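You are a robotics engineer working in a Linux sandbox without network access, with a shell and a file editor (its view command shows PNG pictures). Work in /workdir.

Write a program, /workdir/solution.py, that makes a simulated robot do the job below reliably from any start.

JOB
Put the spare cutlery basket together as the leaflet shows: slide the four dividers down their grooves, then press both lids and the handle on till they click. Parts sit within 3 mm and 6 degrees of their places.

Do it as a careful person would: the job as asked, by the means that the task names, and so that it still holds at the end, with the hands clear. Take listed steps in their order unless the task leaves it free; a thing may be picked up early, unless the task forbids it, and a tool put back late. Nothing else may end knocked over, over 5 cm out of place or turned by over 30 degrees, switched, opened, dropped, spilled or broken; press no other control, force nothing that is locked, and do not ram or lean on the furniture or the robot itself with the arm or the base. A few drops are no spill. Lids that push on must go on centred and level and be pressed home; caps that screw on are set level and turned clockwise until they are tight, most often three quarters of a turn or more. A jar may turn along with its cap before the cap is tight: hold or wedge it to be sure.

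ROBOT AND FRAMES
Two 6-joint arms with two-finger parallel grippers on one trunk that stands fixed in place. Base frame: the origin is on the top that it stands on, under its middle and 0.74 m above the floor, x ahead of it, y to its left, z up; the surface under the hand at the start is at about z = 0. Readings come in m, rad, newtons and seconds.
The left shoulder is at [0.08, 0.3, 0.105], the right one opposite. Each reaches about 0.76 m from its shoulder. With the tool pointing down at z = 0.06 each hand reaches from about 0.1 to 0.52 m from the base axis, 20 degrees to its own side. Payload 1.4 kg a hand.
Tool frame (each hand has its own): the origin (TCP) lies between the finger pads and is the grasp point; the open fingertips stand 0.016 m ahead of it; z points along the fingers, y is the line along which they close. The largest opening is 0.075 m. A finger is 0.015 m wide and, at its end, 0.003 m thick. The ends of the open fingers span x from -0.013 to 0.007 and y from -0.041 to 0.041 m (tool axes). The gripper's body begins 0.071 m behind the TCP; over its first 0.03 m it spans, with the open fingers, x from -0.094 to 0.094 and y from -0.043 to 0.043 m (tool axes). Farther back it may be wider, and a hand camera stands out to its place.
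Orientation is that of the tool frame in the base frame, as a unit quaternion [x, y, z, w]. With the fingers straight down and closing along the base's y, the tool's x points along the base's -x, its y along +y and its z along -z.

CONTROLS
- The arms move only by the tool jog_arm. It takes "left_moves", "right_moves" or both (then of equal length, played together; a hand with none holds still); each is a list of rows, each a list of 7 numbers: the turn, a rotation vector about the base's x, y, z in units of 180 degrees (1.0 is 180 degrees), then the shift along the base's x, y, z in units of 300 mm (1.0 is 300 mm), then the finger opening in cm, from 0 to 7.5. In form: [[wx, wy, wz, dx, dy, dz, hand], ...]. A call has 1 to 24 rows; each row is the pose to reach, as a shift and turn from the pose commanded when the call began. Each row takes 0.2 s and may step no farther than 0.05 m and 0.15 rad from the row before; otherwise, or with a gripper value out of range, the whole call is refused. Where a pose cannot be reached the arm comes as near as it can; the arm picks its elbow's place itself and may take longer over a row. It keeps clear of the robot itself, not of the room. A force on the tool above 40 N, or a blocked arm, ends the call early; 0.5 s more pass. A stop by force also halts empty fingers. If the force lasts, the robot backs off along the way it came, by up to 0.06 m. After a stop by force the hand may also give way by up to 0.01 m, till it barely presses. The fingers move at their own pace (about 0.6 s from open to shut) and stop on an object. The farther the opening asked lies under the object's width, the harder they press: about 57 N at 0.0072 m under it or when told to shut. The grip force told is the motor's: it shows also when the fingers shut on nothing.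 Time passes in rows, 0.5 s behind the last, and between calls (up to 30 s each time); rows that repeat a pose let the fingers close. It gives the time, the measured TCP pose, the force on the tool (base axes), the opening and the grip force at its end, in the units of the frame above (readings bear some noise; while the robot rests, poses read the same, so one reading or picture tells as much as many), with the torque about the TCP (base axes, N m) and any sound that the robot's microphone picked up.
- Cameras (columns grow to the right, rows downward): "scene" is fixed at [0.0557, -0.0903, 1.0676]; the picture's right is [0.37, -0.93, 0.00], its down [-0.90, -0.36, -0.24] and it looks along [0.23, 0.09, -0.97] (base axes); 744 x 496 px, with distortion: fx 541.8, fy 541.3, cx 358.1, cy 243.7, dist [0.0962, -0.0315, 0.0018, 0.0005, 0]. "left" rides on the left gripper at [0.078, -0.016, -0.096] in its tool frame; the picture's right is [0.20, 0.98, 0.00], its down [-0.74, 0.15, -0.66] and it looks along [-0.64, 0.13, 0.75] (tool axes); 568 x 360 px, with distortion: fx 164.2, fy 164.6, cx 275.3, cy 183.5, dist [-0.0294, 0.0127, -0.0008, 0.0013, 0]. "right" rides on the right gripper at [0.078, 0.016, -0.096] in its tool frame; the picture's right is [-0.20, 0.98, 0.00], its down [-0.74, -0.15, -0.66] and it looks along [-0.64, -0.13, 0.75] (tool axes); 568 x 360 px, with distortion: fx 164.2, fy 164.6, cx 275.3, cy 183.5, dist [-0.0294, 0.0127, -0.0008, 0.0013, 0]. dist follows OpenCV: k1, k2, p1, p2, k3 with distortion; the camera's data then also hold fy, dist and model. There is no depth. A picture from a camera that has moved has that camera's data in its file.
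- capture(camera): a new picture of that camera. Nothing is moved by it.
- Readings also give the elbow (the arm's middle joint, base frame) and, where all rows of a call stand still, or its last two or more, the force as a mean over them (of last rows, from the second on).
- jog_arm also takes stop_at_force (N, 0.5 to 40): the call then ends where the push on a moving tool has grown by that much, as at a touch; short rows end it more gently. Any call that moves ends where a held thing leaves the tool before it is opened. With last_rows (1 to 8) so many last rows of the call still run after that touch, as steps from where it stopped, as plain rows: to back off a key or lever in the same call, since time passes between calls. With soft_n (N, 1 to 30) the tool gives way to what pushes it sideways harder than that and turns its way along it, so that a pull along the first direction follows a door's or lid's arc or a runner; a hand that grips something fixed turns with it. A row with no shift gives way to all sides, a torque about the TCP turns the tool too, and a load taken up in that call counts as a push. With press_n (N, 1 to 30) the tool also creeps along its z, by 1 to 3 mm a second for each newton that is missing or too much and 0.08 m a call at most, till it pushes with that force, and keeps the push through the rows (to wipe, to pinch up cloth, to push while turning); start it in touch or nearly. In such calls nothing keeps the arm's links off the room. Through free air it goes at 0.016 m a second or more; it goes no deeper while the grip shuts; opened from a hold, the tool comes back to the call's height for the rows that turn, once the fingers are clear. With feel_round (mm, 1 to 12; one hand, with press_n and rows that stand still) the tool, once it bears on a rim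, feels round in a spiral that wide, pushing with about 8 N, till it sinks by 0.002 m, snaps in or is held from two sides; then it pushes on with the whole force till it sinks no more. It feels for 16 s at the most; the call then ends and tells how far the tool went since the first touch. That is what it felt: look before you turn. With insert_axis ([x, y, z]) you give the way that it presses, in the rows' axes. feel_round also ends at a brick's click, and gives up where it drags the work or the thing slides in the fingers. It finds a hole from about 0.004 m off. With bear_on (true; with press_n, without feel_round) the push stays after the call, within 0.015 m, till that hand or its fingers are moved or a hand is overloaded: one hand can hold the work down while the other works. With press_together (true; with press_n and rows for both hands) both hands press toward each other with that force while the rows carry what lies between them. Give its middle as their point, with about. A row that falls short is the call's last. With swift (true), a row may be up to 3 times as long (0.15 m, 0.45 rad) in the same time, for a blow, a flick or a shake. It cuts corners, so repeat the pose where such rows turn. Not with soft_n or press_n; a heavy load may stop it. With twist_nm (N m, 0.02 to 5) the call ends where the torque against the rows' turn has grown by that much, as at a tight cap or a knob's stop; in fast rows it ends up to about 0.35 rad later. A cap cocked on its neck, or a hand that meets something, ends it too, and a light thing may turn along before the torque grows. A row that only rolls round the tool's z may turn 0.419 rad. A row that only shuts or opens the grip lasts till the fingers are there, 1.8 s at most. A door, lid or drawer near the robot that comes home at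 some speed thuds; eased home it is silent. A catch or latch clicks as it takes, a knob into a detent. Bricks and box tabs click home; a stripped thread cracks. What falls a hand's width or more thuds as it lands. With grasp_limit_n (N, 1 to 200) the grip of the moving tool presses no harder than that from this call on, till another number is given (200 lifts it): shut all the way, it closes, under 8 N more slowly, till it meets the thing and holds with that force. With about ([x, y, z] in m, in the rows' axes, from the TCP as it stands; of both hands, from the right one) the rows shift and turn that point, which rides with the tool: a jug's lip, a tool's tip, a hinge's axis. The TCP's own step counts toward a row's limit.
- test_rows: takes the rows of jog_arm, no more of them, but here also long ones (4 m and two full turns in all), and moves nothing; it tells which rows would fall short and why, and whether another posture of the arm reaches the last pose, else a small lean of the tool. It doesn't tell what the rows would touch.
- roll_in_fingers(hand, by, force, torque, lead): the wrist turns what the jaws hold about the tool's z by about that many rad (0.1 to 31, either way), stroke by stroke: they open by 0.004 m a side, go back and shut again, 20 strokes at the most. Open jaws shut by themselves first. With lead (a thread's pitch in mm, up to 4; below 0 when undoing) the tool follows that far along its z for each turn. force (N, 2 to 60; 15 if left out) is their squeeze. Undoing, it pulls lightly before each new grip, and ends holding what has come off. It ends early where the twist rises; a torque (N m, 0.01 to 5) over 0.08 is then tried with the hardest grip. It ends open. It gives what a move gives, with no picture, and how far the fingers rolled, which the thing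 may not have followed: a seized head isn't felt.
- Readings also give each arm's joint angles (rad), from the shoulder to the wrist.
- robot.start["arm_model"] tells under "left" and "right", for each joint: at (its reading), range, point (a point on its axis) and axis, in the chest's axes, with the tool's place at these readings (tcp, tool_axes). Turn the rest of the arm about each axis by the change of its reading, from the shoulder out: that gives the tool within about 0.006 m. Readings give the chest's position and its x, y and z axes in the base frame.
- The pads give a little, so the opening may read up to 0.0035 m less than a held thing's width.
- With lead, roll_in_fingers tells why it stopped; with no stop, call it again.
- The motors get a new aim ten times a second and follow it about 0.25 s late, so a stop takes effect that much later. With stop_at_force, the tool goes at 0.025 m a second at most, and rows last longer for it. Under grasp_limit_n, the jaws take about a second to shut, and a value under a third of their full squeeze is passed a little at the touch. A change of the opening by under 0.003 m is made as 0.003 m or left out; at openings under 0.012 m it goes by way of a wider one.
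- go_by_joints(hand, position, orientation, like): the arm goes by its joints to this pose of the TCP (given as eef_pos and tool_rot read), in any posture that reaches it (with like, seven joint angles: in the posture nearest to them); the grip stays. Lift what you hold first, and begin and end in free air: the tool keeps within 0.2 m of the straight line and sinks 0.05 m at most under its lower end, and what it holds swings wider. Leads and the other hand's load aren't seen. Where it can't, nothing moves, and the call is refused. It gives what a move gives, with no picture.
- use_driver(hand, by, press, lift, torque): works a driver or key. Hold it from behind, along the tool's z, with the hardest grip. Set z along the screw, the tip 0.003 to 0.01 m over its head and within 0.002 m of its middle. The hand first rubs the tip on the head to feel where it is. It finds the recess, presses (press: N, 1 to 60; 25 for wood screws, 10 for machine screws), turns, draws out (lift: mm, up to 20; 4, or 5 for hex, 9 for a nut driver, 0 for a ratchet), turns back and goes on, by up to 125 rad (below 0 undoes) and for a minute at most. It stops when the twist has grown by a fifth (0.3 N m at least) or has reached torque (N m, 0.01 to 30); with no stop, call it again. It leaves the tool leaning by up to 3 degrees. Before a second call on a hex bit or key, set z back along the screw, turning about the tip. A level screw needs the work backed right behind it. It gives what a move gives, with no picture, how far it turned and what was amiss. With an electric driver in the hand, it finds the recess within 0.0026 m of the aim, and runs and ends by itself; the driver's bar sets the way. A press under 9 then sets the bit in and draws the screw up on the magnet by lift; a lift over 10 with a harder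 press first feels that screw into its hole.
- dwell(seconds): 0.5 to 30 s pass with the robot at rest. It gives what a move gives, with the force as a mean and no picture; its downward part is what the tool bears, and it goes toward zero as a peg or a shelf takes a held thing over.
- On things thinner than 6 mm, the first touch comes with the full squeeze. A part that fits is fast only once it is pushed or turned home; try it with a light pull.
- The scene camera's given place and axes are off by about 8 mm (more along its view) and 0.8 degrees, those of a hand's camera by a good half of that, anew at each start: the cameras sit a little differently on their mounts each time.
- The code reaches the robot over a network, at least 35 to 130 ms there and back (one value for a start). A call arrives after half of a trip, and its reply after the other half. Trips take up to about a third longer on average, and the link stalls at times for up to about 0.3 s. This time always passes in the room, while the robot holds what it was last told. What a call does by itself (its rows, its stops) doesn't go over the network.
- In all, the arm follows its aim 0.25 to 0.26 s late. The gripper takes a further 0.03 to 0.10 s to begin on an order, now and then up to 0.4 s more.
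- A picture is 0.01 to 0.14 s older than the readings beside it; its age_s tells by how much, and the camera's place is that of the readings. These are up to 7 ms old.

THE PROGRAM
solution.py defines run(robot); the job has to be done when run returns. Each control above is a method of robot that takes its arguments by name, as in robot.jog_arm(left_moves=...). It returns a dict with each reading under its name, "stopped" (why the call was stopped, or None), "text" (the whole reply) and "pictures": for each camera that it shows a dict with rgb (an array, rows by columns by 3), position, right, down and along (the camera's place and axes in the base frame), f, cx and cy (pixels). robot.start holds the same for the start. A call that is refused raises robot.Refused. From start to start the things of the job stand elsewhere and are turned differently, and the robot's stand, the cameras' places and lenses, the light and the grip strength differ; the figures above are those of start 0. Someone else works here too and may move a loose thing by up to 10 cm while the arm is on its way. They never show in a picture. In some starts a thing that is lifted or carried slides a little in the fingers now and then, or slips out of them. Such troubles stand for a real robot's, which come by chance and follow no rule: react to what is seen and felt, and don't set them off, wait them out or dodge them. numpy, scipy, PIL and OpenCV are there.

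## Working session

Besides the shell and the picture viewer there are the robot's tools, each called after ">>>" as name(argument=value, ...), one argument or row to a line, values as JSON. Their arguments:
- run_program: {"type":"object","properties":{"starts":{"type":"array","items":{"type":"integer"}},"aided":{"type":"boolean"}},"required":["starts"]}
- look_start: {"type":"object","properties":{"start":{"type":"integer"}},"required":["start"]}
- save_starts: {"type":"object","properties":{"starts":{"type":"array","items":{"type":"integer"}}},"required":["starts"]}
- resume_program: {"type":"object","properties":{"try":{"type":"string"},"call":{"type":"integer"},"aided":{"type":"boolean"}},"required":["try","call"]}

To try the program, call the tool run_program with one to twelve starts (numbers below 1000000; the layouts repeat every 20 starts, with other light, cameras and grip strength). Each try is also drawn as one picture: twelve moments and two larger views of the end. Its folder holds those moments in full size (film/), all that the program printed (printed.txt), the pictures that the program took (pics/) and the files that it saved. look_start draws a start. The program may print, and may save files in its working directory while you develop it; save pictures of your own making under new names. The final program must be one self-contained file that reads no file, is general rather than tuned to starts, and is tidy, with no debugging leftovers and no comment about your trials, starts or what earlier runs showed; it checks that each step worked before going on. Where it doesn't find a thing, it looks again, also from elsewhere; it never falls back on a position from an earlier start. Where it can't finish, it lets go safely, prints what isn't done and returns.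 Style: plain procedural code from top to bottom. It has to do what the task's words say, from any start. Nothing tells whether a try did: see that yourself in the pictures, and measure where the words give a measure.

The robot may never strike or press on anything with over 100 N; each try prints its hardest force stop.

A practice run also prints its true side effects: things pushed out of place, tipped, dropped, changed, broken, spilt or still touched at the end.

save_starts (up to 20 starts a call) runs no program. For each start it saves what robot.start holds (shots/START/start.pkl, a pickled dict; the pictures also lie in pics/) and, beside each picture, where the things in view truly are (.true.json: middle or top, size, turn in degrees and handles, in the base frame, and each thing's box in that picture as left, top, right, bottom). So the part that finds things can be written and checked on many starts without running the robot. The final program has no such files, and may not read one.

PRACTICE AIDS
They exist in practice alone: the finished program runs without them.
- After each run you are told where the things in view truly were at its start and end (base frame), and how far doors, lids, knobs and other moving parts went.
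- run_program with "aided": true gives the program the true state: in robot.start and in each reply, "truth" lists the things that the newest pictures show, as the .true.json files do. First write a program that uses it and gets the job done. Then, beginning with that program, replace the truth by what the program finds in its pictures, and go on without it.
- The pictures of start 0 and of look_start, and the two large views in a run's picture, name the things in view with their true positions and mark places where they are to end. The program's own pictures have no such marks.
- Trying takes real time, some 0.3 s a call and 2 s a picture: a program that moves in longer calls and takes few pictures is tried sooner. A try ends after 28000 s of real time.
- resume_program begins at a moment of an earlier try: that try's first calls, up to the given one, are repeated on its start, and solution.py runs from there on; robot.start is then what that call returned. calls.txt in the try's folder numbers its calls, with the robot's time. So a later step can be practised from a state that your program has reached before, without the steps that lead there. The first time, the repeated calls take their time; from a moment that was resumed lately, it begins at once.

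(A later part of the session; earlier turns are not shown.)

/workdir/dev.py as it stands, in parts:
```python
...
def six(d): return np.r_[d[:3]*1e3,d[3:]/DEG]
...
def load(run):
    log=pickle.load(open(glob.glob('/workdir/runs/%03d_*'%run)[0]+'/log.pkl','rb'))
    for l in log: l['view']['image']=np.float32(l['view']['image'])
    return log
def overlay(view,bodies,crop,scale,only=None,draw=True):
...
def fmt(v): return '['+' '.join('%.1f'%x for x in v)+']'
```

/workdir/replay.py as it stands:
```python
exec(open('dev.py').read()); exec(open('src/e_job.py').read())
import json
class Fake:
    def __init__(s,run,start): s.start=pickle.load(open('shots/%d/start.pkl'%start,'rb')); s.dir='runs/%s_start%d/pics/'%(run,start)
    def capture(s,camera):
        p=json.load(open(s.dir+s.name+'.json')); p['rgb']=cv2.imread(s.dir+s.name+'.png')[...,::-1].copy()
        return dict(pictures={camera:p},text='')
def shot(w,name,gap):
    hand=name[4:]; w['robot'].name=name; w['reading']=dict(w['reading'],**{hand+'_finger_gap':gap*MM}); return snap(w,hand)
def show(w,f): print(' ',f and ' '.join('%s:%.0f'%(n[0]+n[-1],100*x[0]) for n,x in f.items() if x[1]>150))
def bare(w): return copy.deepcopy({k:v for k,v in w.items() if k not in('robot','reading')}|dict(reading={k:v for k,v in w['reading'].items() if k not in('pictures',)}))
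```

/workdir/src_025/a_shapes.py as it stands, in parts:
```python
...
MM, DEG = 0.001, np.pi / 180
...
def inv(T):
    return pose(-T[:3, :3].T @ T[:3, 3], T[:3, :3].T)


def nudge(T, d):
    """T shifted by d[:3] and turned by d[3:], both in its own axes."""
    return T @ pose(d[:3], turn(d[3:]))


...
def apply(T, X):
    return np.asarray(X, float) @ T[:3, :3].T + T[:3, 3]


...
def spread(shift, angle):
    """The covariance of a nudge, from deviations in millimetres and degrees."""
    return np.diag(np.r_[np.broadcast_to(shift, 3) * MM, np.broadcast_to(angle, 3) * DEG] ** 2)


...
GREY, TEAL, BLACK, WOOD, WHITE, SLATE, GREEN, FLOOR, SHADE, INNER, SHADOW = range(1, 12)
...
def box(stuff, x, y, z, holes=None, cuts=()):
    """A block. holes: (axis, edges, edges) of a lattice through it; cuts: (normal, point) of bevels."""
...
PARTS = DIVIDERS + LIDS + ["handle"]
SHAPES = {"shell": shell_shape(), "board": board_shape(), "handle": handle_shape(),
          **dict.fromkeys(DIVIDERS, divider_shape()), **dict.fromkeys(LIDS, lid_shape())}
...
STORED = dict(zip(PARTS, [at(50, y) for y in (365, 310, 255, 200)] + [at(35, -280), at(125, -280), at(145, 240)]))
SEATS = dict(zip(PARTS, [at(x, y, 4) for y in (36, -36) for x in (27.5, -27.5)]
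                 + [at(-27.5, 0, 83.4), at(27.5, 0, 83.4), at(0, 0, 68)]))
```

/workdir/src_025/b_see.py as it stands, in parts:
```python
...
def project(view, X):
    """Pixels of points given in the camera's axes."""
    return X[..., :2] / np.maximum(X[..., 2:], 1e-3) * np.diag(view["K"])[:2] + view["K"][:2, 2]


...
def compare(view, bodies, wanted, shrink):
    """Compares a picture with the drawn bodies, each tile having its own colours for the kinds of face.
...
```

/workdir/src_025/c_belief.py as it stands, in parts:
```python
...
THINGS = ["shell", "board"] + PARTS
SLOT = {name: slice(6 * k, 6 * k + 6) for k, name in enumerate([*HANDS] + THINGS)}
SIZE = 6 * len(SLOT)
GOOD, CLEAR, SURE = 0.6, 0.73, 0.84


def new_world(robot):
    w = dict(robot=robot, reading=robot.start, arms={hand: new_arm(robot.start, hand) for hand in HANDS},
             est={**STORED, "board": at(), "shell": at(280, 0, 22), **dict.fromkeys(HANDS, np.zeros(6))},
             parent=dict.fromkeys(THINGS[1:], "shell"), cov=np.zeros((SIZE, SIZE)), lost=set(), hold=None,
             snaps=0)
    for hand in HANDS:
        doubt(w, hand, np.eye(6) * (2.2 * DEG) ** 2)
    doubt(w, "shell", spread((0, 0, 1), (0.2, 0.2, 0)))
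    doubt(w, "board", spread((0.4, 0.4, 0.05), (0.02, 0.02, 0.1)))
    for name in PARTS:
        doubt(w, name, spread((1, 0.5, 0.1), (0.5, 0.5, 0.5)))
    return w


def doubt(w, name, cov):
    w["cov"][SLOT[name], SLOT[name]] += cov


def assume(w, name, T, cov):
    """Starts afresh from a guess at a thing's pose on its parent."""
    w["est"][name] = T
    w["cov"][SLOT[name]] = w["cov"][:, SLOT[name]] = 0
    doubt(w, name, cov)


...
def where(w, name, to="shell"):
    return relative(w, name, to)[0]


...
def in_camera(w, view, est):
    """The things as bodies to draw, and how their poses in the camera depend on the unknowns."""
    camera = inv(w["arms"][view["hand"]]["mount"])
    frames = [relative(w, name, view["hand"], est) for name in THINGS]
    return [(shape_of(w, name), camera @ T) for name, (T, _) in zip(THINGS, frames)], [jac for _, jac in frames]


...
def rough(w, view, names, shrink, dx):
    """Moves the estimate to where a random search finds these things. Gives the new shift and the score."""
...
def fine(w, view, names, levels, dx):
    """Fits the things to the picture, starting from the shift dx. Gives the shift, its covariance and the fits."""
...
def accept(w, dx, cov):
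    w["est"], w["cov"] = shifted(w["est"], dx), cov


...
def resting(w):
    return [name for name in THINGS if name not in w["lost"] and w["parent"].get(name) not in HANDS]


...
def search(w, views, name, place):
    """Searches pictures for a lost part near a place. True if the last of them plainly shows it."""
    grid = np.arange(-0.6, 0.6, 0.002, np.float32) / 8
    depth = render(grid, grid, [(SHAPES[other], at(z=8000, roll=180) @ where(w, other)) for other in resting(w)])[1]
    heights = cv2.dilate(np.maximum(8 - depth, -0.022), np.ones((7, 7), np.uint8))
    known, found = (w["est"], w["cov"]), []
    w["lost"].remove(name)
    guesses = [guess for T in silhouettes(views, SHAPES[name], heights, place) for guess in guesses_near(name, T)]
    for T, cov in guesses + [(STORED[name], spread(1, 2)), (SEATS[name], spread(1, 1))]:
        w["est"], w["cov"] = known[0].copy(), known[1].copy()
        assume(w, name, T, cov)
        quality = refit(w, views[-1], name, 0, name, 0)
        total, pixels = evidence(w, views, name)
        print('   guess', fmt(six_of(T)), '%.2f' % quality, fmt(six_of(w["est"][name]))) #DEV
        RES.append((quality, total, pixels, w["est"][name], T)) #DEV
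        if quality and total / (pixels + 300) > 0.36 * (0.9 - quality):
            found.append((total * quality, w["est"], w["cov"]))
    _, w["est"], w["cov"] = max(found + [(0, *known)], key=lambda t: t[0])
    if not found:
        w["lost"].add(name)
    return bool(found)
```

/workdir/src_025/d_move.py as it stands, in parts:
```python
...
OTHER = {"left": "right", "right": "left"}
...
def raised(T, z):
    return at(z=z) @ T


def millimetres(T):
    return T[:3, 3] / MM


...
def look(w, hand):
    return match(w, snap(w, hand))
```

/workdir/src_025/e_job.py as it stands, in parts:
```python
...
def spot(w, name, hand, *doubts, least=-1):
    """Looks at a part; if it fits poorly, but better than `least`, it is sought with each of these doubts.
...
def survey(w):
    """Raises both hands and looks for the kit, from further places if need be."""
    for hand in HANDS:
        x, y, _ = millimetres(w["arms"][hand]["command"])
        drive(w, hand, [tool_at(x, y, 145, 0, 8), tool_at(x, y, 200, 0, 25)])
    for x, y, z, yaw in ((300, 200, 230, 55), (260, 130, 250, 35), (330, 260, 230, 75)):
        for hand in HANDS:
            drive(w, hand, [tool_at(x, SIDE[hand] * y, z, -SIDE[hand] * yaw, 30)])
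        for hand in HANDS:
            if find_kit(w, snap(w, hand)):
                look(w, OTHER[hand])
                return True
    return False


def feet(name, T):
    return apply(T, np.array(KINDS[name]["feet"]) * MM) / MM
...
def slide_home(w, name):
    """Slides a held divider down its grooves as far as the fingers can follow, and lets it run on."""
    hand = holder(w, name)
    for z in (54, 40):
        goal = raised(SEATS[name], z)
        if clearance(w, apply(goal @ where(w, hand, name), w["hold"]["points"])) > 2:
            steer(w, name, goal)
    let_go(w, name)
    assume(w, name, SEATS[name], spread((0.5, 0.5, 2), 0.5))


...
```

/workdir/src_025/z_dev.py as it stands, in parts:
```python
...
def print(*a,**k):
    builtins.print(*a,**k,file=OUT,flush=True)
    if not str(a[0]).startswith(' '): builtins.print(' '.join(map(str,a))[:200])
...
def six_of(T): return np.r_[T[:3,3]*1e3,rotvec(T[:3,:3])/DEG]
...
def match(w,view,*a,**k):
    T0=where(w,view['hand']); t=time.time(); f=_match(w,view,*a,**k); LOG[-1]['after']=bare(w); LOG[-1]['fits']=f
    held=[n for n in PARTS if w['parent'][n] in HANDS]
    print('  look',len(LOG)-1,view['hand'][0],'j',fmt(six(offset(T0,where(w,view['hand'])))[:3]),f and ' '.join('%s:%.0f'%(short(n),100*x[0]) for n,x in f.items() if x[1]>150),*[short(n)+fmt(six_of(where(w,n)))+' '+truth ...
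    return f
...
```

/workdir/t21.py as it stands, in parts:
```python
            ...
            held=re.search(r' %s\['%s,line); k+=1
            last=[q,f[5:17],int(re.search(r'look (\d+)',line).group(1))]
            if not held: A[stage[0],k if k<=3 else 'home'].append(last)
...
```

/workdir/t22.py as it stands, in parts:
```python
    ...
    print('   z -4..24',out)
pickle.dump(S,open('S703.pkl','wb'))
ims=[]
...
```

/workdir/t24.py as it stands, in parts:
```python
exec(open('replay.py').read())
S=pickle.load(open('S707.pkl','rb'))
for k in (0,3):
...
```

View /workdir/v/a.png

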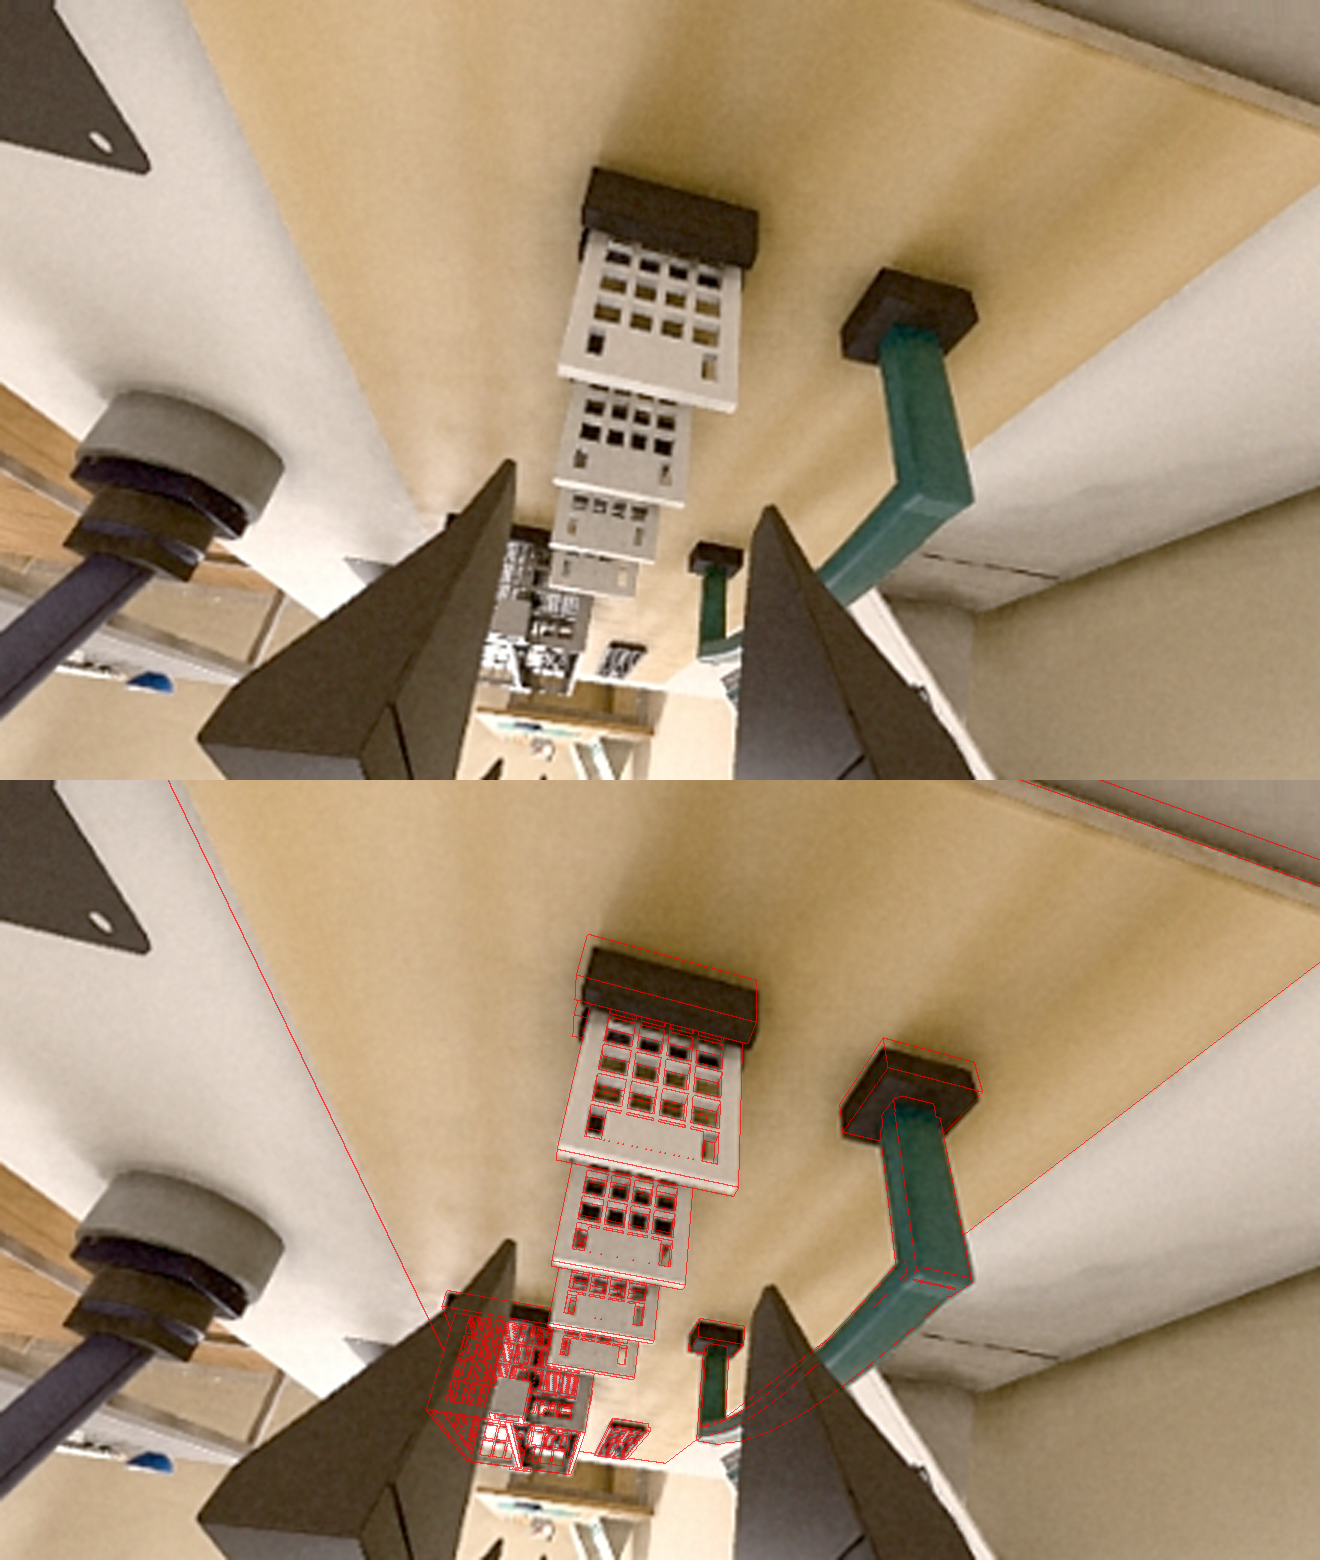

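```bash
cd /workdir && cat > t25.py <<'E'
exec(open('replay.py').read())
S=pickle.load(open('S707.pkl','rb'))
w0,v,_=S[0]
def rep(w): print('      ',{n[0]+n[-1]:fmt(six_of(inv(STORED.get(n,np.eye(4)))@w['est'][n])) for n in THINGS[1:4]}, fmt(w['est']['left']/DEG))
for mode in ('plain','reset parts','more levels','board loose','hand loose','mount'):
    w=copy.deepcopy(w0)
    if mode=='reset parts':
        for n in PARTS: assume(w,n,STORED[n],spread((1,.5,.1),.5))
    if mode=='board loose': doubt(w,'board',spread((2,2,0.5),(0.1,0.1,0.3)))
    if mode=='hand loose': doubt(w,'left',np.eye(6)*(1.5*DEG)**2)
    print(mode,end=''); f=match(w,v); show(w,f); rep(w)
    if mode=='more levels':
        for k in range(3):
            w=copy.deepcopy(w0); dx=fine(w,v,THINGS,(4,4,4),rough(w,v,resting(w),4,np.zeros(SIZE))[0])[0]
            dx,cov,f=fine(w,v,THINGS,(2,)*(2+2*k)+(1,)*(3+3*k),dx); accept(w,dx,cov); show(w,f); rep(w)
E
python t25.py
```

```text
plain   tried 0.78 -> 0.67  sl:74 bd:55 d1:69 d2:76 d3:71 d4:73 l2:70 he:79
       {'bd': '[0.1 0.1 -0.0 0.0 0.0 0.0]', 'd1': '[1.4 -1.4 0.0 1.1 0.3 0.4]', 'd2': '[0.9 -0.3 -0.0 1.7 0.2 0.1]'} [1.1 -1.9 1.8 1.3 0.6 -2.6]
reset parts   tried 0.80 -> 0.73  sl:69 bd:59 d1:86 d2:85 d3:77 d4:75 l2:75 he:80
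       {'bd': '[0.2 0.2 -0.0 -0.0 0.0 0.1]', 'd1': '[0.9 -1.4 -0.0 -0.8 -0.1 -0.2]', 'd2': '[0.4 -1.2 -0.0 -0.7 -0.1 -0.2]'} [0.9 -1.4 1.4 1.4 0.5 -3.2]
more levels   tried 0.78 -> 0.67  sl:73 bd:55 d1:71 d2:74 d3:72 d4:73 l2:69 he:80
       {'bd': '[0.1 0.1 -0.0 0.0 0.0 0.0]', 'd1': '[1.4 -1.2 0.0 1.3 0.2 0.4]', 'd2': '[0.9 -0.3 -0.0 1.7 0.2 0.2]'} [1.0 -1.9 1.8 1.3 0.5 -2.7]
  sl:73 bd:55 d1:71 d2:75 d3:72 d4:73 l2:68 he:80
       {'bd': '[0.1 0.1 -0.0 0.0 0.0 0.0]', 'd1': '[1.4 -1.2 0.0 1.3 0.2 0.4]', 'd2': '[0.9 -0.3 -0.0 1.7 0.2 0.2]'} [1.0 -1.9 1.8 1.3 0.5 -2.7]
  sl:78 bd:59 d1:77 d2:80 d3:72 d4:76 l2:75 he:78
       {'bd': '[0.0 0.2 -0.0 -0.0 0.0 0.0]', 'd1': '[1.5 -2.3 -0.0 0.3 0.1 0.3]', 'd2': '[0.7 -0.6 -0.0 1.5 0.3 0.2]'} [1.2 -2.3 1.9 1.5 0.8 -2.1]
  sl:77 bd:60 d1:81 d2:82 d3:72 d4:74 l2:75 he:80
       {'bd': '[0.1 0.3 -0.0 -0.0 0.0 0.0]', 'd1': '[1.5 -2.3 -0.0 0.3 0.0 0.2]', 'd2': '[0.7 -0.7 -0.0 1.4 0.2 0.2]'} [1.2 -2.2 1.8 1.6 0.8 -2.1]
board loose   tried 0.78 -> 0.70  sl:74 bd:61 d1:71 d2:78 d3:69 d4:68 l2:69 he:83
       {'bd': '[3.7 -1.1 -0.8 0.1 0.1 0.4]', 'd1': '[1.6 -1.0 0.0 1.3 0.1 0.3]', 'd2': '[0.9 -0.3 -0.0 1.8 0.1 0.1]'} [1.0 -2.0 1.9 1.2 0.6 -2.8]
hand loose   tried 0.79 -> 0.67  sl:72 bd:55 d1:71 d2:74 d3:71 d4:73 l2:67 he:80
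       {'bd': '[0.1 0.1 -0.0 0.0 0.0 0.0]', 'd1': '[1.4 -1.1 0.0 1.3 0.3 0.4]', 'd2': '[0.9 -0.3 -0.0 1.7 0.2 0.2]'} [1.5 -0.9 1.1 1.0 0.5 -2.7]
mount   tried 0.78 -> 0.67  sl:74 bd:55 d1:69 d2:76 d3:72 d4:73 l2:71 he:79
       {'bd': '[0.1 0.1 -0.0 0.0 0.0 0.0]', 'd1': '[1.4 -1.4 0.0 1.1 0.3 0.4]', 'd2': '[0.9 -0.3 -0.0 1.7 0.3 0.2]'} [1.1 -1.9 1.8 1.3 0.6 -2.6]
```

```bash
cd /workdir && cat > t26.py <<'E'
exec(open('replay.py').read())
S=pickle.load(open('S707.pkl','rb'))
w0,v,w1=S[0]
b,_=in_camera(w1,v,w1['est'])
P=np.linalg.inv(spread(20,5))
for sc in (1,):
  for seed in range(6):
    rng=np.random.default_rng(seed)
    T=b[1][1] if seed==0 else nudge(np.eye(4),rng.normal(size=6)*np.r_[[.003]*3,[.01]*3])@b[1][1]
    for s in (4,4,4,3,3,2,2,2,2,1,1,1,1,1,1):
        bb=[(SHAPES[n],T@STORED.get(n,np.eye(4))) for n in THINGS]
        f=compare(v,bb,list(range(9)),s)
        H,g,q,a=f[1]
        T=nudge(T,np.linalg.solve(.05*H+P,.05*1.3*g))
    print(seed,{THINGS[n][0]+THINGS[n][-1]:round(100*x[2]) for n,x in f.items()},fmt(six_of(inv(T))),fmt(six_of(inv(b[1][1]))))
cv2.imwrite('v/a.png',np.vstack([overlay(v,bb,(60,0,500,260),3,None,d) for d in (True,)])[...,::-1])
E
python t26.py
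```

```text
0 {'sl': 42, 'bd': 62, 'd1': 77, 'd2': 77, 'd3': 63, 'd4': 52, 'l2': 53, 'he': 53} [40.5 466.7 174.1 114.3 14.0 1.0] [41.5 464.3 174.1 114.5 14.5 1.2]
1 {'sl': 42, 'bd': 61, 'd1': 73, 'd2': 74, 'd3': 60, 'd4': 54, 'l2': 53, 'he': 53} [40.5 466.5 174.3 114.3 14.1 1.0] [41.5 464.3 174.1 114.5 14.5 1.2]
2 {'sl': 45, 'bd': 60, 'd1': 64, 'd2': 70, 'd3': 63, 'd4': 57, 'l2': 54, 'he': 53} [40.6 466.0 174.7 114.4 14.1 1.0] [41.5 464.3 174.1 114.5 14.5 1.2]
3 {'sl': 71, 'bd': 63, 'd1': 36, 'd2': 37, 'd3': 51, 'd4': 60, 'l2': 73, 'he': 54} [40.3 463.5 176.4 114.8 14.8 1.1] [41.5 464.3 174.1 114.5 14.5 1.2]
4 {'sl': 43, 'bd': 61, 'd1': 70, 'd2': 73, 'd3': 61, 'd4': 57, 'l1': 17, 'l2': 53, 'he': 53} [40.5 466.4 174.4 114.3 14.1 1.0] [41.5 464.3 174.1 114.5 14.5 1.2]
5 {'sl': 71, 'bd': 64, 'd1': 37, 'd2': 36, 'd3': 52, 'd4': 62, 'l2': 73, 'he': 55} [40.3 463.5 176.5 114.8 14.9 1.1] [41.5 464.3 174.1 114.5 14.5 1.2]
```

View /workdir/v/a.png

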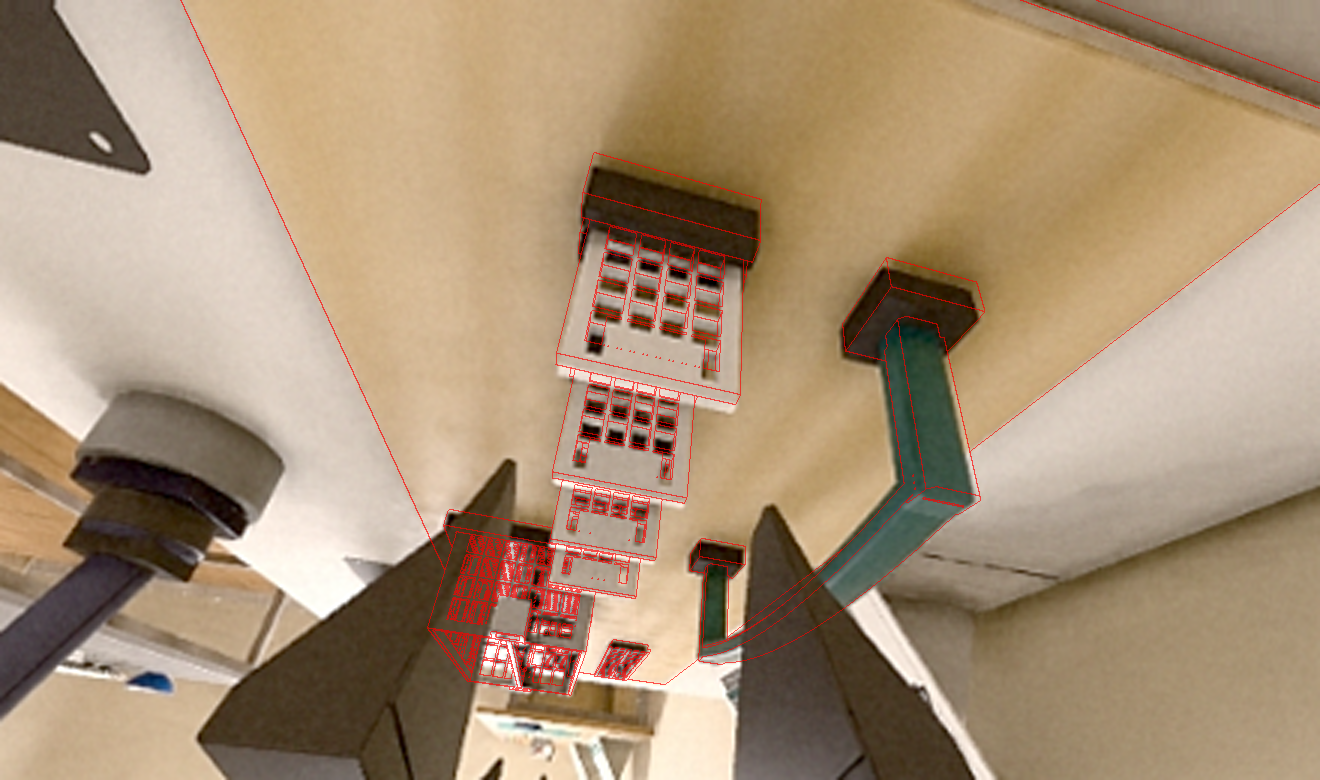

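```bash
cd /workdir && for d in runs/019_* runs/023_*; do echo -n "$d "; grep -A12 "divider 1 hold" $d/log.txt | grep -m1 look | cut -c1-140; done; for s in 700 701 703 707; do python -c "
import json;p=json.load(open('runs/025_start$s/pics/'+sorted(x for x in __import__('os').listdir('runs/025_start$s/pics') if x.endswith('left.json'))[1]));print({k:p[k] for k in ('f','fy','cx','cy','dist')})"; done
```

```text
runs/019_start205    tried 0.77 0.80 -> 0.80  look 2 l j [-1.8 5.1 -0.1] s:77 b:77 d1:91 d2:90 d3:89 d4:83 l2:77 h:68
runs/019_start206    tried 0.82 -> 0.79  look 2 l j [-3.1 -0.2 -0.1] s:71 b:71 d1:90 d2:88 d3:83 d4:88 l2:83 h:83
runs/019_start207    tried 0.77 0.79 -> 0.70  look 2 l j [-6.0 2.1 2.2] s:73 b:55 d1:81 d2:79 d3:68 d4:73 l2:79 h:85
runs/019_start208    tried 0.74 0.76 0.50 0.54 -> 0.74  look 2 l j [-6.6 2.7 1.1] s:73 b:65 d1:86 d2:80 d3:73 d4:75 l2:77 h:81
runs/019_start209    tried 0.78 -> 0.76  look 2 l j [2.7 1.6 0.9] s:71 b:63 d1:91 d2:88 d3:78 d4:85 l2:79 h:90
runs/019_start210    tried 0.79 -> 0.76  look 2 l j [-1.8 1.9 0.7] s:77 b:63 d1:90 d2:86 d3:82 d4:84 l2:88 h:82
runs/019_start211    tried 0.78 -> 0.78  look 2 l j [-4.8 2.4 -0.3] s:75 b:69 d1:89 d2:80 d3:76 d4:83 l2:75 h:88
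runs/019_start212    tried 0.78 0.79 -> 0.77  look 2 l j [-2.3 -2.0 1.0] s:73 b:64 d1:90 d2:90 d3:74 d4:74 l2:89 h:93
runs/019_start213    tried 0.78 0.77 0.51 0.51 -> 0.72  look 2 l j [-7.1 3.1 1.2] s:72 b:60 d1:83 d2:77 d3:68 d4:77 l2:74 h:80
runs/019_start215    tried 0.79 -> 0.77  look 2 l j [-4.3 0.1 -0.6] s:76 b:63 d1:87 d2:89 d3:80 d4:86 l2:83 h:89
runs/019_start216    tried 0.77 0.76 0.54 0.52 -> 0.78  look 2 l j [0.1 2.4 -0.6] s:79 b:64 d1:89 d2:87 d3:78 d4:77 l2:86 h:89
runs/019_start219    tried 0.81 -> 0.79  look 2 l j [0.9 1.5 0.6] s:78 b:69 d1:88 d2:92 d3:74 d4:71 l2:74 h:87
runs/023_start512    tried 0.77 0.77 0.51 0.49 -> 0.79  look 2 l j [-1.2 -1.3 0.4] s:82 b:69 d1:90 d2:86 d3:76 d4:73 l2:91 h:86
runs/023_start513    tried 0.77 0.77 0.49 0.51 -> 0.75  look 2 l j [-5.9 2.2 1.0] s:72 b:63 d1:87 d2:83 d3:67 d4:79 l2:82 h:83
runs/023_start514    tried 0.78 -> 0.75  look 2 l j [-3.2 2.6 0.7] s:75 b:58 d1:90 d2:90 d3:79 d4:75 l2:76 h:87
runs/023_start515    tried 0.77 0.74 0.51 0.46 -> 0.77  look 2 l j [-3.9 0.4 -1.3] s:71 b:66 d1:88 d2:92 d3:80 d4:83 l2:78 h:87
runs/023_start516    tried 0.78 -> 0.73  look 2 l j [-0.9 3.4 -0.7] s:78 b:61 d1:88 d2:86 d3:66 d4:69 l2:89 h:77
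runs/023_start517    tried 0.77 0.79 -> 0.78  look 2 l j [-6.5 4.2 1.1] s:76 b:67 d1:89 d2:89 d3:84 d4:88 l2:86 h:85
runs/023_start518    tried 0.79 -> 0.77  look 2 l j [-0.1 2.2 2.3] s:77 b:65 d1:89 d2:83 d3:80 d4:72 l2:81 h:87
runs/023_start519    tried 0.75 0.75 0.52 0.50 -> 0.71  look 2 l j [-1.3 0.8 0.5] s:65 b:61 d1:88 d2:70 d3:67 d4:82 l2:84 h:84
runs/023_start522    tried 0.78 -> 0.75  look 2 l j [-5.8 3.2 -0.6] s:68 b:65 d1:89 d2:81 d3:76 d4:82 l2:85 h:84
runs/023_start525    tried 0.79 -> 0.72  look 2 l j [-6.0 4.5 2.9] s:73 b:60 d1:83 d2:87 d3:82 d4:87 l2:83 h:73
runs/023_start528    tried 0.79 -> 0.74  look 2 l j [-5.1 3.6 1.6] s:74 b:67 d1:77 d2:84 d3:72 d4:69 l2:83 h:82
runs/023_start529    tried 0.78 -> 0.73  look 2 l j [1.5 1.0 2.2] s:74 b:57 d1:91 d2:88 d3:76 d4:80 l2:70 h:81
{'f': 164.2, 'fy': 164.6, 'cx': 275.3, 'cy': 183.5, 'dist': [-0.0294, 0.0127, -0.0008, 0.0013, 0]}
{'f': 164.2, 'fy': 164.6, 'cx': 275.3, 'cy': 183.5, 'dist': [-0.0294, 0.0127, -0.0008, 0.0013, 0]}
{'f': 164.2, 'fy': 164.6, 'cx': 275.3, 'cy': 183.5, 'dist': [-0.0294, 0.0127, -0.0008, 0.0013, 0]}
{'f': 164.2, 'fy': 164.6, 'cx': 275.3, 'cy': 183.5, 'dist': [-0.0294, 0.0127, -0.0008, 0.0013, 0]}
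```

```bash
cd /workdir && cat > t27.py <<'E'
exec(open('replay.py').read())
ims=[]
for r in ('023_start514','023_start529','023_start517'):
    log=pickle.load(open('runs/%s/log.pkl'%r,'rb'))
    row=[]
    for k in (2,4):
        l=log[k]; v=dict(l['view'],image=np.float32(l['view']['image'])); w=l['after']
        b,_=in_camera(w,v,w['est']); c=project(v,apply(b[2][1],[[0,0,.03]]))[0].astype(int)
        x0,y0=c[0]-45,max(0,c[1]-50)
        row+=[overlay(v,b,(x0,y0,x0+90,y0+90),4,None,d) for d in (False,True)]
        print(r,k,{n[0]+n[-1]:round(100*x[0]) for n,x in l['fits'].items()},fmt(six_of(inv(STORED['divider 1'])@w['est']['divider 1'])))
    ims.append(np.hstack(row))
cv2.imwrite('v/a.png',np.vstack(ims)[...,::-1])
E
python t27.py
```

```text
023_start514 2 {'sl': 75, 'bd': 58, 'd1': 90, 'd2': 90, 'd3': 79, 'd4': 75, 'l1': 0, 'l2': 76, 'he': 87} [0.1 -1.2 0.1 -0.5 -0.3 0.6]
023_start514 4 {'sl': 79, 'bd': 70, 'd1': 85, 'd2': 76, 'd3': 86, 'd4': 77, 'l1': 0, 'l2': 89, 'he': 79} [0.2 -1.3 0.1 -0.8 -0.3 0.5]
023_start529 2 {'sl': 74, 'bd': 57, 'd1': 91, 'd2': 88, 'd3': 76, 'd4': 80, 'l1': 0, 'l2': 70, 'he': 81} [0.8 -1.9 -0.1 -1.1 -0.3 0.1]
023_start529 4 {'sl': 74, 'bd': 57, 'd1': 83, 'd2': 69, 'd3': 81, 'd4': 74, 'l1': 0, 'l2': 84, 'he': 81} [1.0 -2.0 -0.0 -1.1 -0.3 0.1]
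023_start517 2 {'sl': 76, 'bd': 67, 'd1': 89, 'd2': 89, 'd3': 84, 'd4': 88, 'l1': 0, 'l2': 86, 'he': 85} [0.3 -1.2 -0.0 -1.2 -0.6 0.1]
023_start517 4 {'sl': 73, 'bd': 55, 'd1': 87, 'd2': 87, 'd3': 86, 'd4': 95, 'l1': 71, 'l2': 84, 'he': 82} [1.0 -1.6 0.0 -1.6 -0.8 0.3]
```

View /workdir/v/a.png

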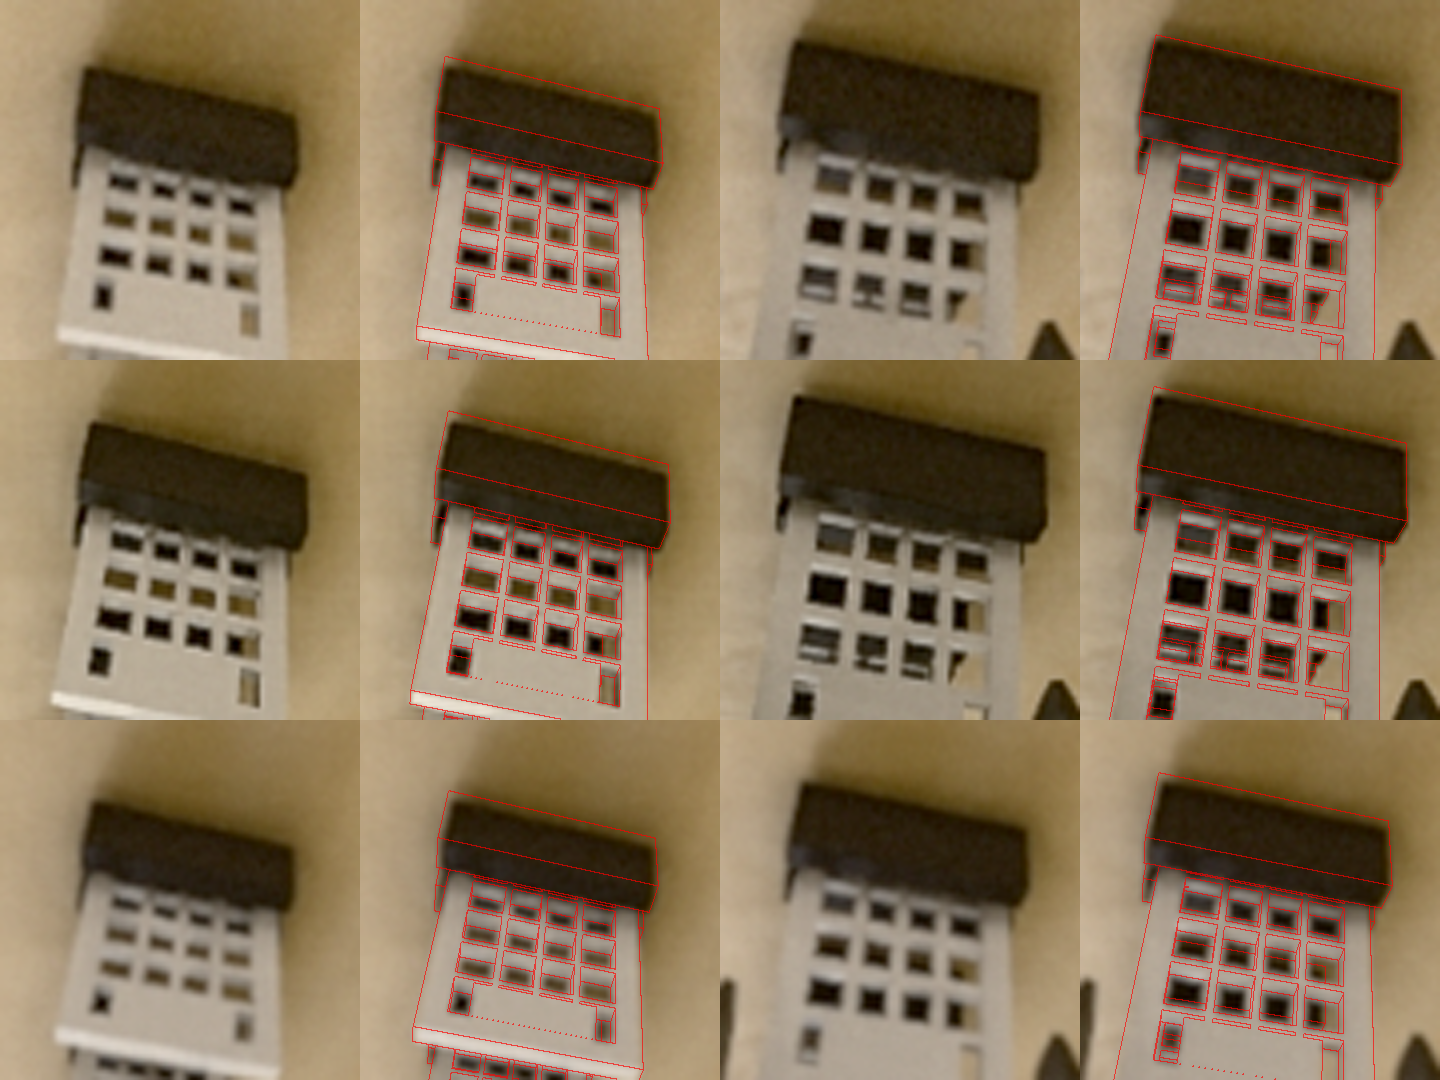

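```bash
cd /workdir && cat > t28.py <<'E'
exec(open('replay.py').read())
data=[]
for r in sorted(glob.glob('runs/023_*'))[::2]:
    log=pickle.load(open(r+'/log.pkl','rb'))
    for k in (2,4):
        l=log[k]; data.append((dict(l['view'],image=np.float32(l['view']['image'])),l['after']))
    del log
pickle.dump(data,open('D28.pkl','wb'))
def board(out=9.4,h=21.6,end=430,x0=-90,x1=230,z0=0):
    blocks = []
    for s in (-1, 1):
        blocks.append(box(BLACK, (-64.4, 64.4), (s * 105.5, s * 113.4), (0, 13.8)))
        blocks += [box(BLACK, (e * 56.5, e * 64.4), (s * 75.3, s * 105.5), (0, 13.8)) for e in (-1, 1)]
        blocks += [box(BLACK, (22.4, 77.6), (y + s * 2.3, y + s * out), (0, h)) for y in (200, 255, 310, 365)]
        blocks.append(box(BLACK, (127.1, 162.9), (240 + s * 99.3, 240 + s * 127.5), (0, 15.5)))
    return blocks + [box(WOOD, (x0, x1), (-end, end), (-22, z0))]
def trial(label,k1=0,fs=1,**kw):
    SHAPES['board']=board(**kw); R=[]
    for v,w in data:
        w=copy.deepcopy(w); v=dict(v)
        if k1:
            K=v['K']; mx,my=cv2.initUndistortRectifyMap(K,np.array([k1,0,0,0,0.]),None,K,v['valid'].shape[::-1],cv2.CV_32F)
            v['image']=cv2.remap(v['image'],mx,my,cv2.INTER_CUBIC,borderMode=cv2.BORDER_REPLICATE)
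        v['K']=v['K']*np.array([[fs,1,1],[1,fs,1],[1,1,1]])
        for n in PARTS: assume(w,n,STORED[n],spread((1,.5,.1),.5))
        doubt(w,'left',np.eye(6)*DEG**2)
        dx,cov,f=fine(w,v,THINGS,(2,2,1,1,1,1,1),np.zeros(SIZE))
        R.append([100*f[n][0] for n in ('shell','board','divider 1','divider 2','divider 3','handle')]+list(six(dx[SLOT['divider 1']])))
    print(label.ljust(12),fmt(np.mean(R,0)),flush=True)
if __name__=='__main__':
    trial('base'); trial('out 7.5',out=7.5); trial('h 19',h=19); trial('end 426',end=426); trial('z0 3',z0=3); trial('k1 -.02',k1=-.02); trial('k1 .02',k1=.02); trial('f .985',fs=.985); trial('f 1.015',fs=1.015)
E
time python t28.py
```

```text
base         [76.4 75.4 87.5 81.0 82.1 83.1 0.6 -0.5 0.0 -0.8 -0.2 0.2]
out 7.5      [76.6 73.1 87.1 80.3 82.4 82.8 0.6 -0.6 0.0 -0.8 -0.2 0.3]
h 19         [76.7 73.0 84.5 79.2 79.9 83.1 0.6 -0.6 0.0 -0.9 -0.2 0.3]
end 426      [75.6 63.0 85.8 77.1 80.6 83.5 0.7 -1.9 0.0 -0.9 -0.3 0.2]
z0 3         [76.2 59.7 86.9 77.7 80.2 80.9 0.8 -0.7 0.0 -0.8 -0.5 0.1]
k1 -.02      [70.9 71.1 86.4 77.1 78.2 82.4 0.9 -1.9 -0.0 -1.0 -0.1 0.0]
k1 .02       [70.5 63.8 87.7 81.4 81.0 83.9 0.8 -0.2 0.0 -1.0 -0.5 0.2]
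f .985       [75.7 77.0 87.6 81.9 83.0 83.9 0.7 -0.3 0.0 -0.5 -0.1 0.3]
f 1.015      [75.6 69.0 87.0 78.2 80.2 82.6 0.6 -0.8 0.0 -1.2 -0.3 0.2]
real	3m6.174s
user	2m54.564s
sys	0m13.047s
```

```bash
cd /workdir && python - <<'E'
import re
p='src/c_belief.py'; s=open(p).read()
s=s.replace('''GOOD, CLEAR, SURE = 0.6, 0.73, 0.84
''','''GOOD, CLEAR, SURE = 0.6, 0.73, 0.84
# The play that a part has in its holder on the board, and on its seat.
HOLDER_PLAY, SEAT_PLAY = spread((1, 0.5, 0.1), 0.5), spread((0.5, 0.5, 0.2), 0.4)
''')
s=s.replace('''        doubt(w, name, spread((1, 0.5, 0.1), (0.5, 0.5, 0.5)))
''','''        doubt(w, name, HOLDER_PLAY)
''')
s=s.replace("(SEATS[name], spread(1, 1))]","(SEATS[name], SEAT_PLAY)]")
open(p,'w').write(s)
p='src/e_job.py'; s=open(p).read()
s=s.replace("assume(w, name, SEATS[name], spread((0.5, 0.5, 2), 0.5))","assume(w, name, SEATS[name], SEAT_PLAY)")
s=s.replace('''                look(w, OTHER[hand])
                return True
''','''                look(w, OTHER[hand])
                # From this far off the parts are seen less exactly than their holders place them.
                for name in PARTS:
                    assume(w, name, STORED[name], HOLDER_PLAY)
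                return True
''')
open(p,'w').write(s)
E
diff -r src_025 src
cat > t29.py <<'E'
# home checks: from the logged moment before the look, with the seat where it is, or believed lower than it is
exec(open('replay.py').read())
import re,io,contextlib,os
if not os.path.exists('H29.pkl'):
    data=[]
    for r in sorted(glob.glob('runs/019_*')+glob.glob('runs/023_*')):
        log=pickle.load(open(r+'/log.pkl','rb')); k=None
        for line in open(r+'/log.txt'):
            m=re.search(r'look (\d+) ',line)
            if m: k=int(m.group(1))
            m=re.match(r'  (divider \d) home',line)
            if m: data.append((r[5:],m.group(1),log[k]['w'],log[k]['view']))
        del log
    for w,v in pickle.load(open('S703.pkl','rb')): data.append(('703','divider 1',w,dict(v,image=np.uint8(v['image']))))
    pickle.dump(data,open('H29.pkl','wb'))
data=pickle.load(open('H29.pkl','rb'))
part=int(sys.argv[1]); drops=eval(sys.argv[2]); step=int(sys.argv[3])
for r,name,w0,v in data[part::step]:
    v=dict(v,image=np.float32(v['image'])); snap=lambda w,h:v; out=[]
    for dz in drops:
        w=copy.deepcopy(w0); assume(w,name,raised(SEATS[name],-dz),SEAT_PLAY)
        with contextlib.redirect_stdout(io.StringIO()) as f:
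            ok=spot(w,name,'left',(name,spread((0.5,0.5,15),0.5)))
        b,_=in_camera(w,v,w['est']); i=THINGS.index(name); q=compare(v,b,[i],1)[i][2]
        out.append('%s z%.1f q%.2f'%('ok' if ok else 'NO',millimetres(where(w,name))[2]-4,q))
    print(r,name,*out,sep=' | ',flush=True)
E
python t29.py 0 "(0,)" 1000; (python t29.py 0 "(0,)" 2 > o2.txt & python t29.py 1 "(0,)" 2 > o3.txt; wait); cat o2.txt o3.txt | awk -F'|' '{print $3, $1, $2}' | sort -k3 | head -14; cat o2.txt o3.txt | wc -l;  cat o2.txt o3.txt | grep -o "z[-0-9.]*" | tr -d z | sort -n | sed -n '1,3p;$p'; grep -h -e 703 -e 522 o2.txt o3.txt
```

```text
diff -r src_025/c_belief.py src/c_belief.py
72a73,74
> # The play that a part has in its holder on the board, and on its seat.
> HOLDER_PLAY, SEAT_PLAY = spread((1, 0.5, 0.1), 0.5), spread((0.5, 0.5, 0.2), 0.4)
85c87
<         doubt(w, name, spread((1, 0.5, 0.1), (0.5, 0.5, 0.5)))
---
>         doubt(w, name, HOLDER_PLAY)
333c335
<     for T, cov in guesses + [(STORED[name], spread(1, 2)), (SEATS[name], spread(1, 1))]:
---
>     for T, cov in guesses + [(STORED[name], spread(1, 2)), (SEATS[name], SEAT_PLAY)]:
diff -r src_025/e_job.py src/e_job.py
252a253,255
>                 # From this far off the parts are seen less exactly than their holders place them.
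>                 for name in PARTS:
>                     assume(w, name, STORED[name], HOLDER_PLAY)
320c323
<     assume(w, name, SEATS[name], spread((0.5, 0.5, 2), 0.5))
---
>     assume(w, name, SEATS[name], SEAT_PLAY)
333c336
<     assume(w, name, SEATS[name], spread((0.5, 0.5, 2), 0.5))
---
>     assume(w, name, SEATS[name], SEAT_PLAY)
019_start205 | divider 1 | ok z0.0 q0.87
 ok z0.0 q0.79 023_start522   divider 1 
 ok z-0.1 q0.80 019_start207   divider 3 
 ok z-0.0 q0.80 019_start213   divider 4 
 ok z0.0 q0.80 019_start215   divider 1 
 ok z-0.1 q0.80 703   divider 1 
 ok z-0.1 q0.80 703   divider 1 
 ok z0.0 q0.81 023_start517   divider 1 
 ok z-0.1 q0.81 023_start529   divider 4 
 ok z-0.0 q0.82 019_start206   divider 3 
 ok z-0.1 q0.82 019_start206   divider 4 
 ok z-0.0 q0.82 019_start209   divider 1 
 ok z-0.0 q0.82 019_start210   divider 4 
 ok z0.0 q0.82 019_start212   divider 4 
 ok z-0.0 q0.82 019_start216   divider 2 
104
-0.2
-0.1
-0.1
0.1
023_start522 | divider 1 | ok z0.0 q0.87
023_start522 | divider 2 | ok z-0.1 q0.86
023_start522 | divider 4 | ok z-0.0 q0.84
703 | divider 1 | ok z-0.1 q0.80
703 | divider 1 | ok z-0.0 q0.82
703 | divider 1 | ok z-0.1 q0.82
023_start522 | divider 1 | ok z0.0 q0.79
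023_start522 | divider 3 | ok z-0.1 q0.83
703 | divider 1 | ok z-0.0 q0.83
703 | divider 1 | ok z-0.1 q0.80
703 | divider 1 | ok z-0.0 q0.85
703 | divider 1 | ok z-0.0 q0.84
```

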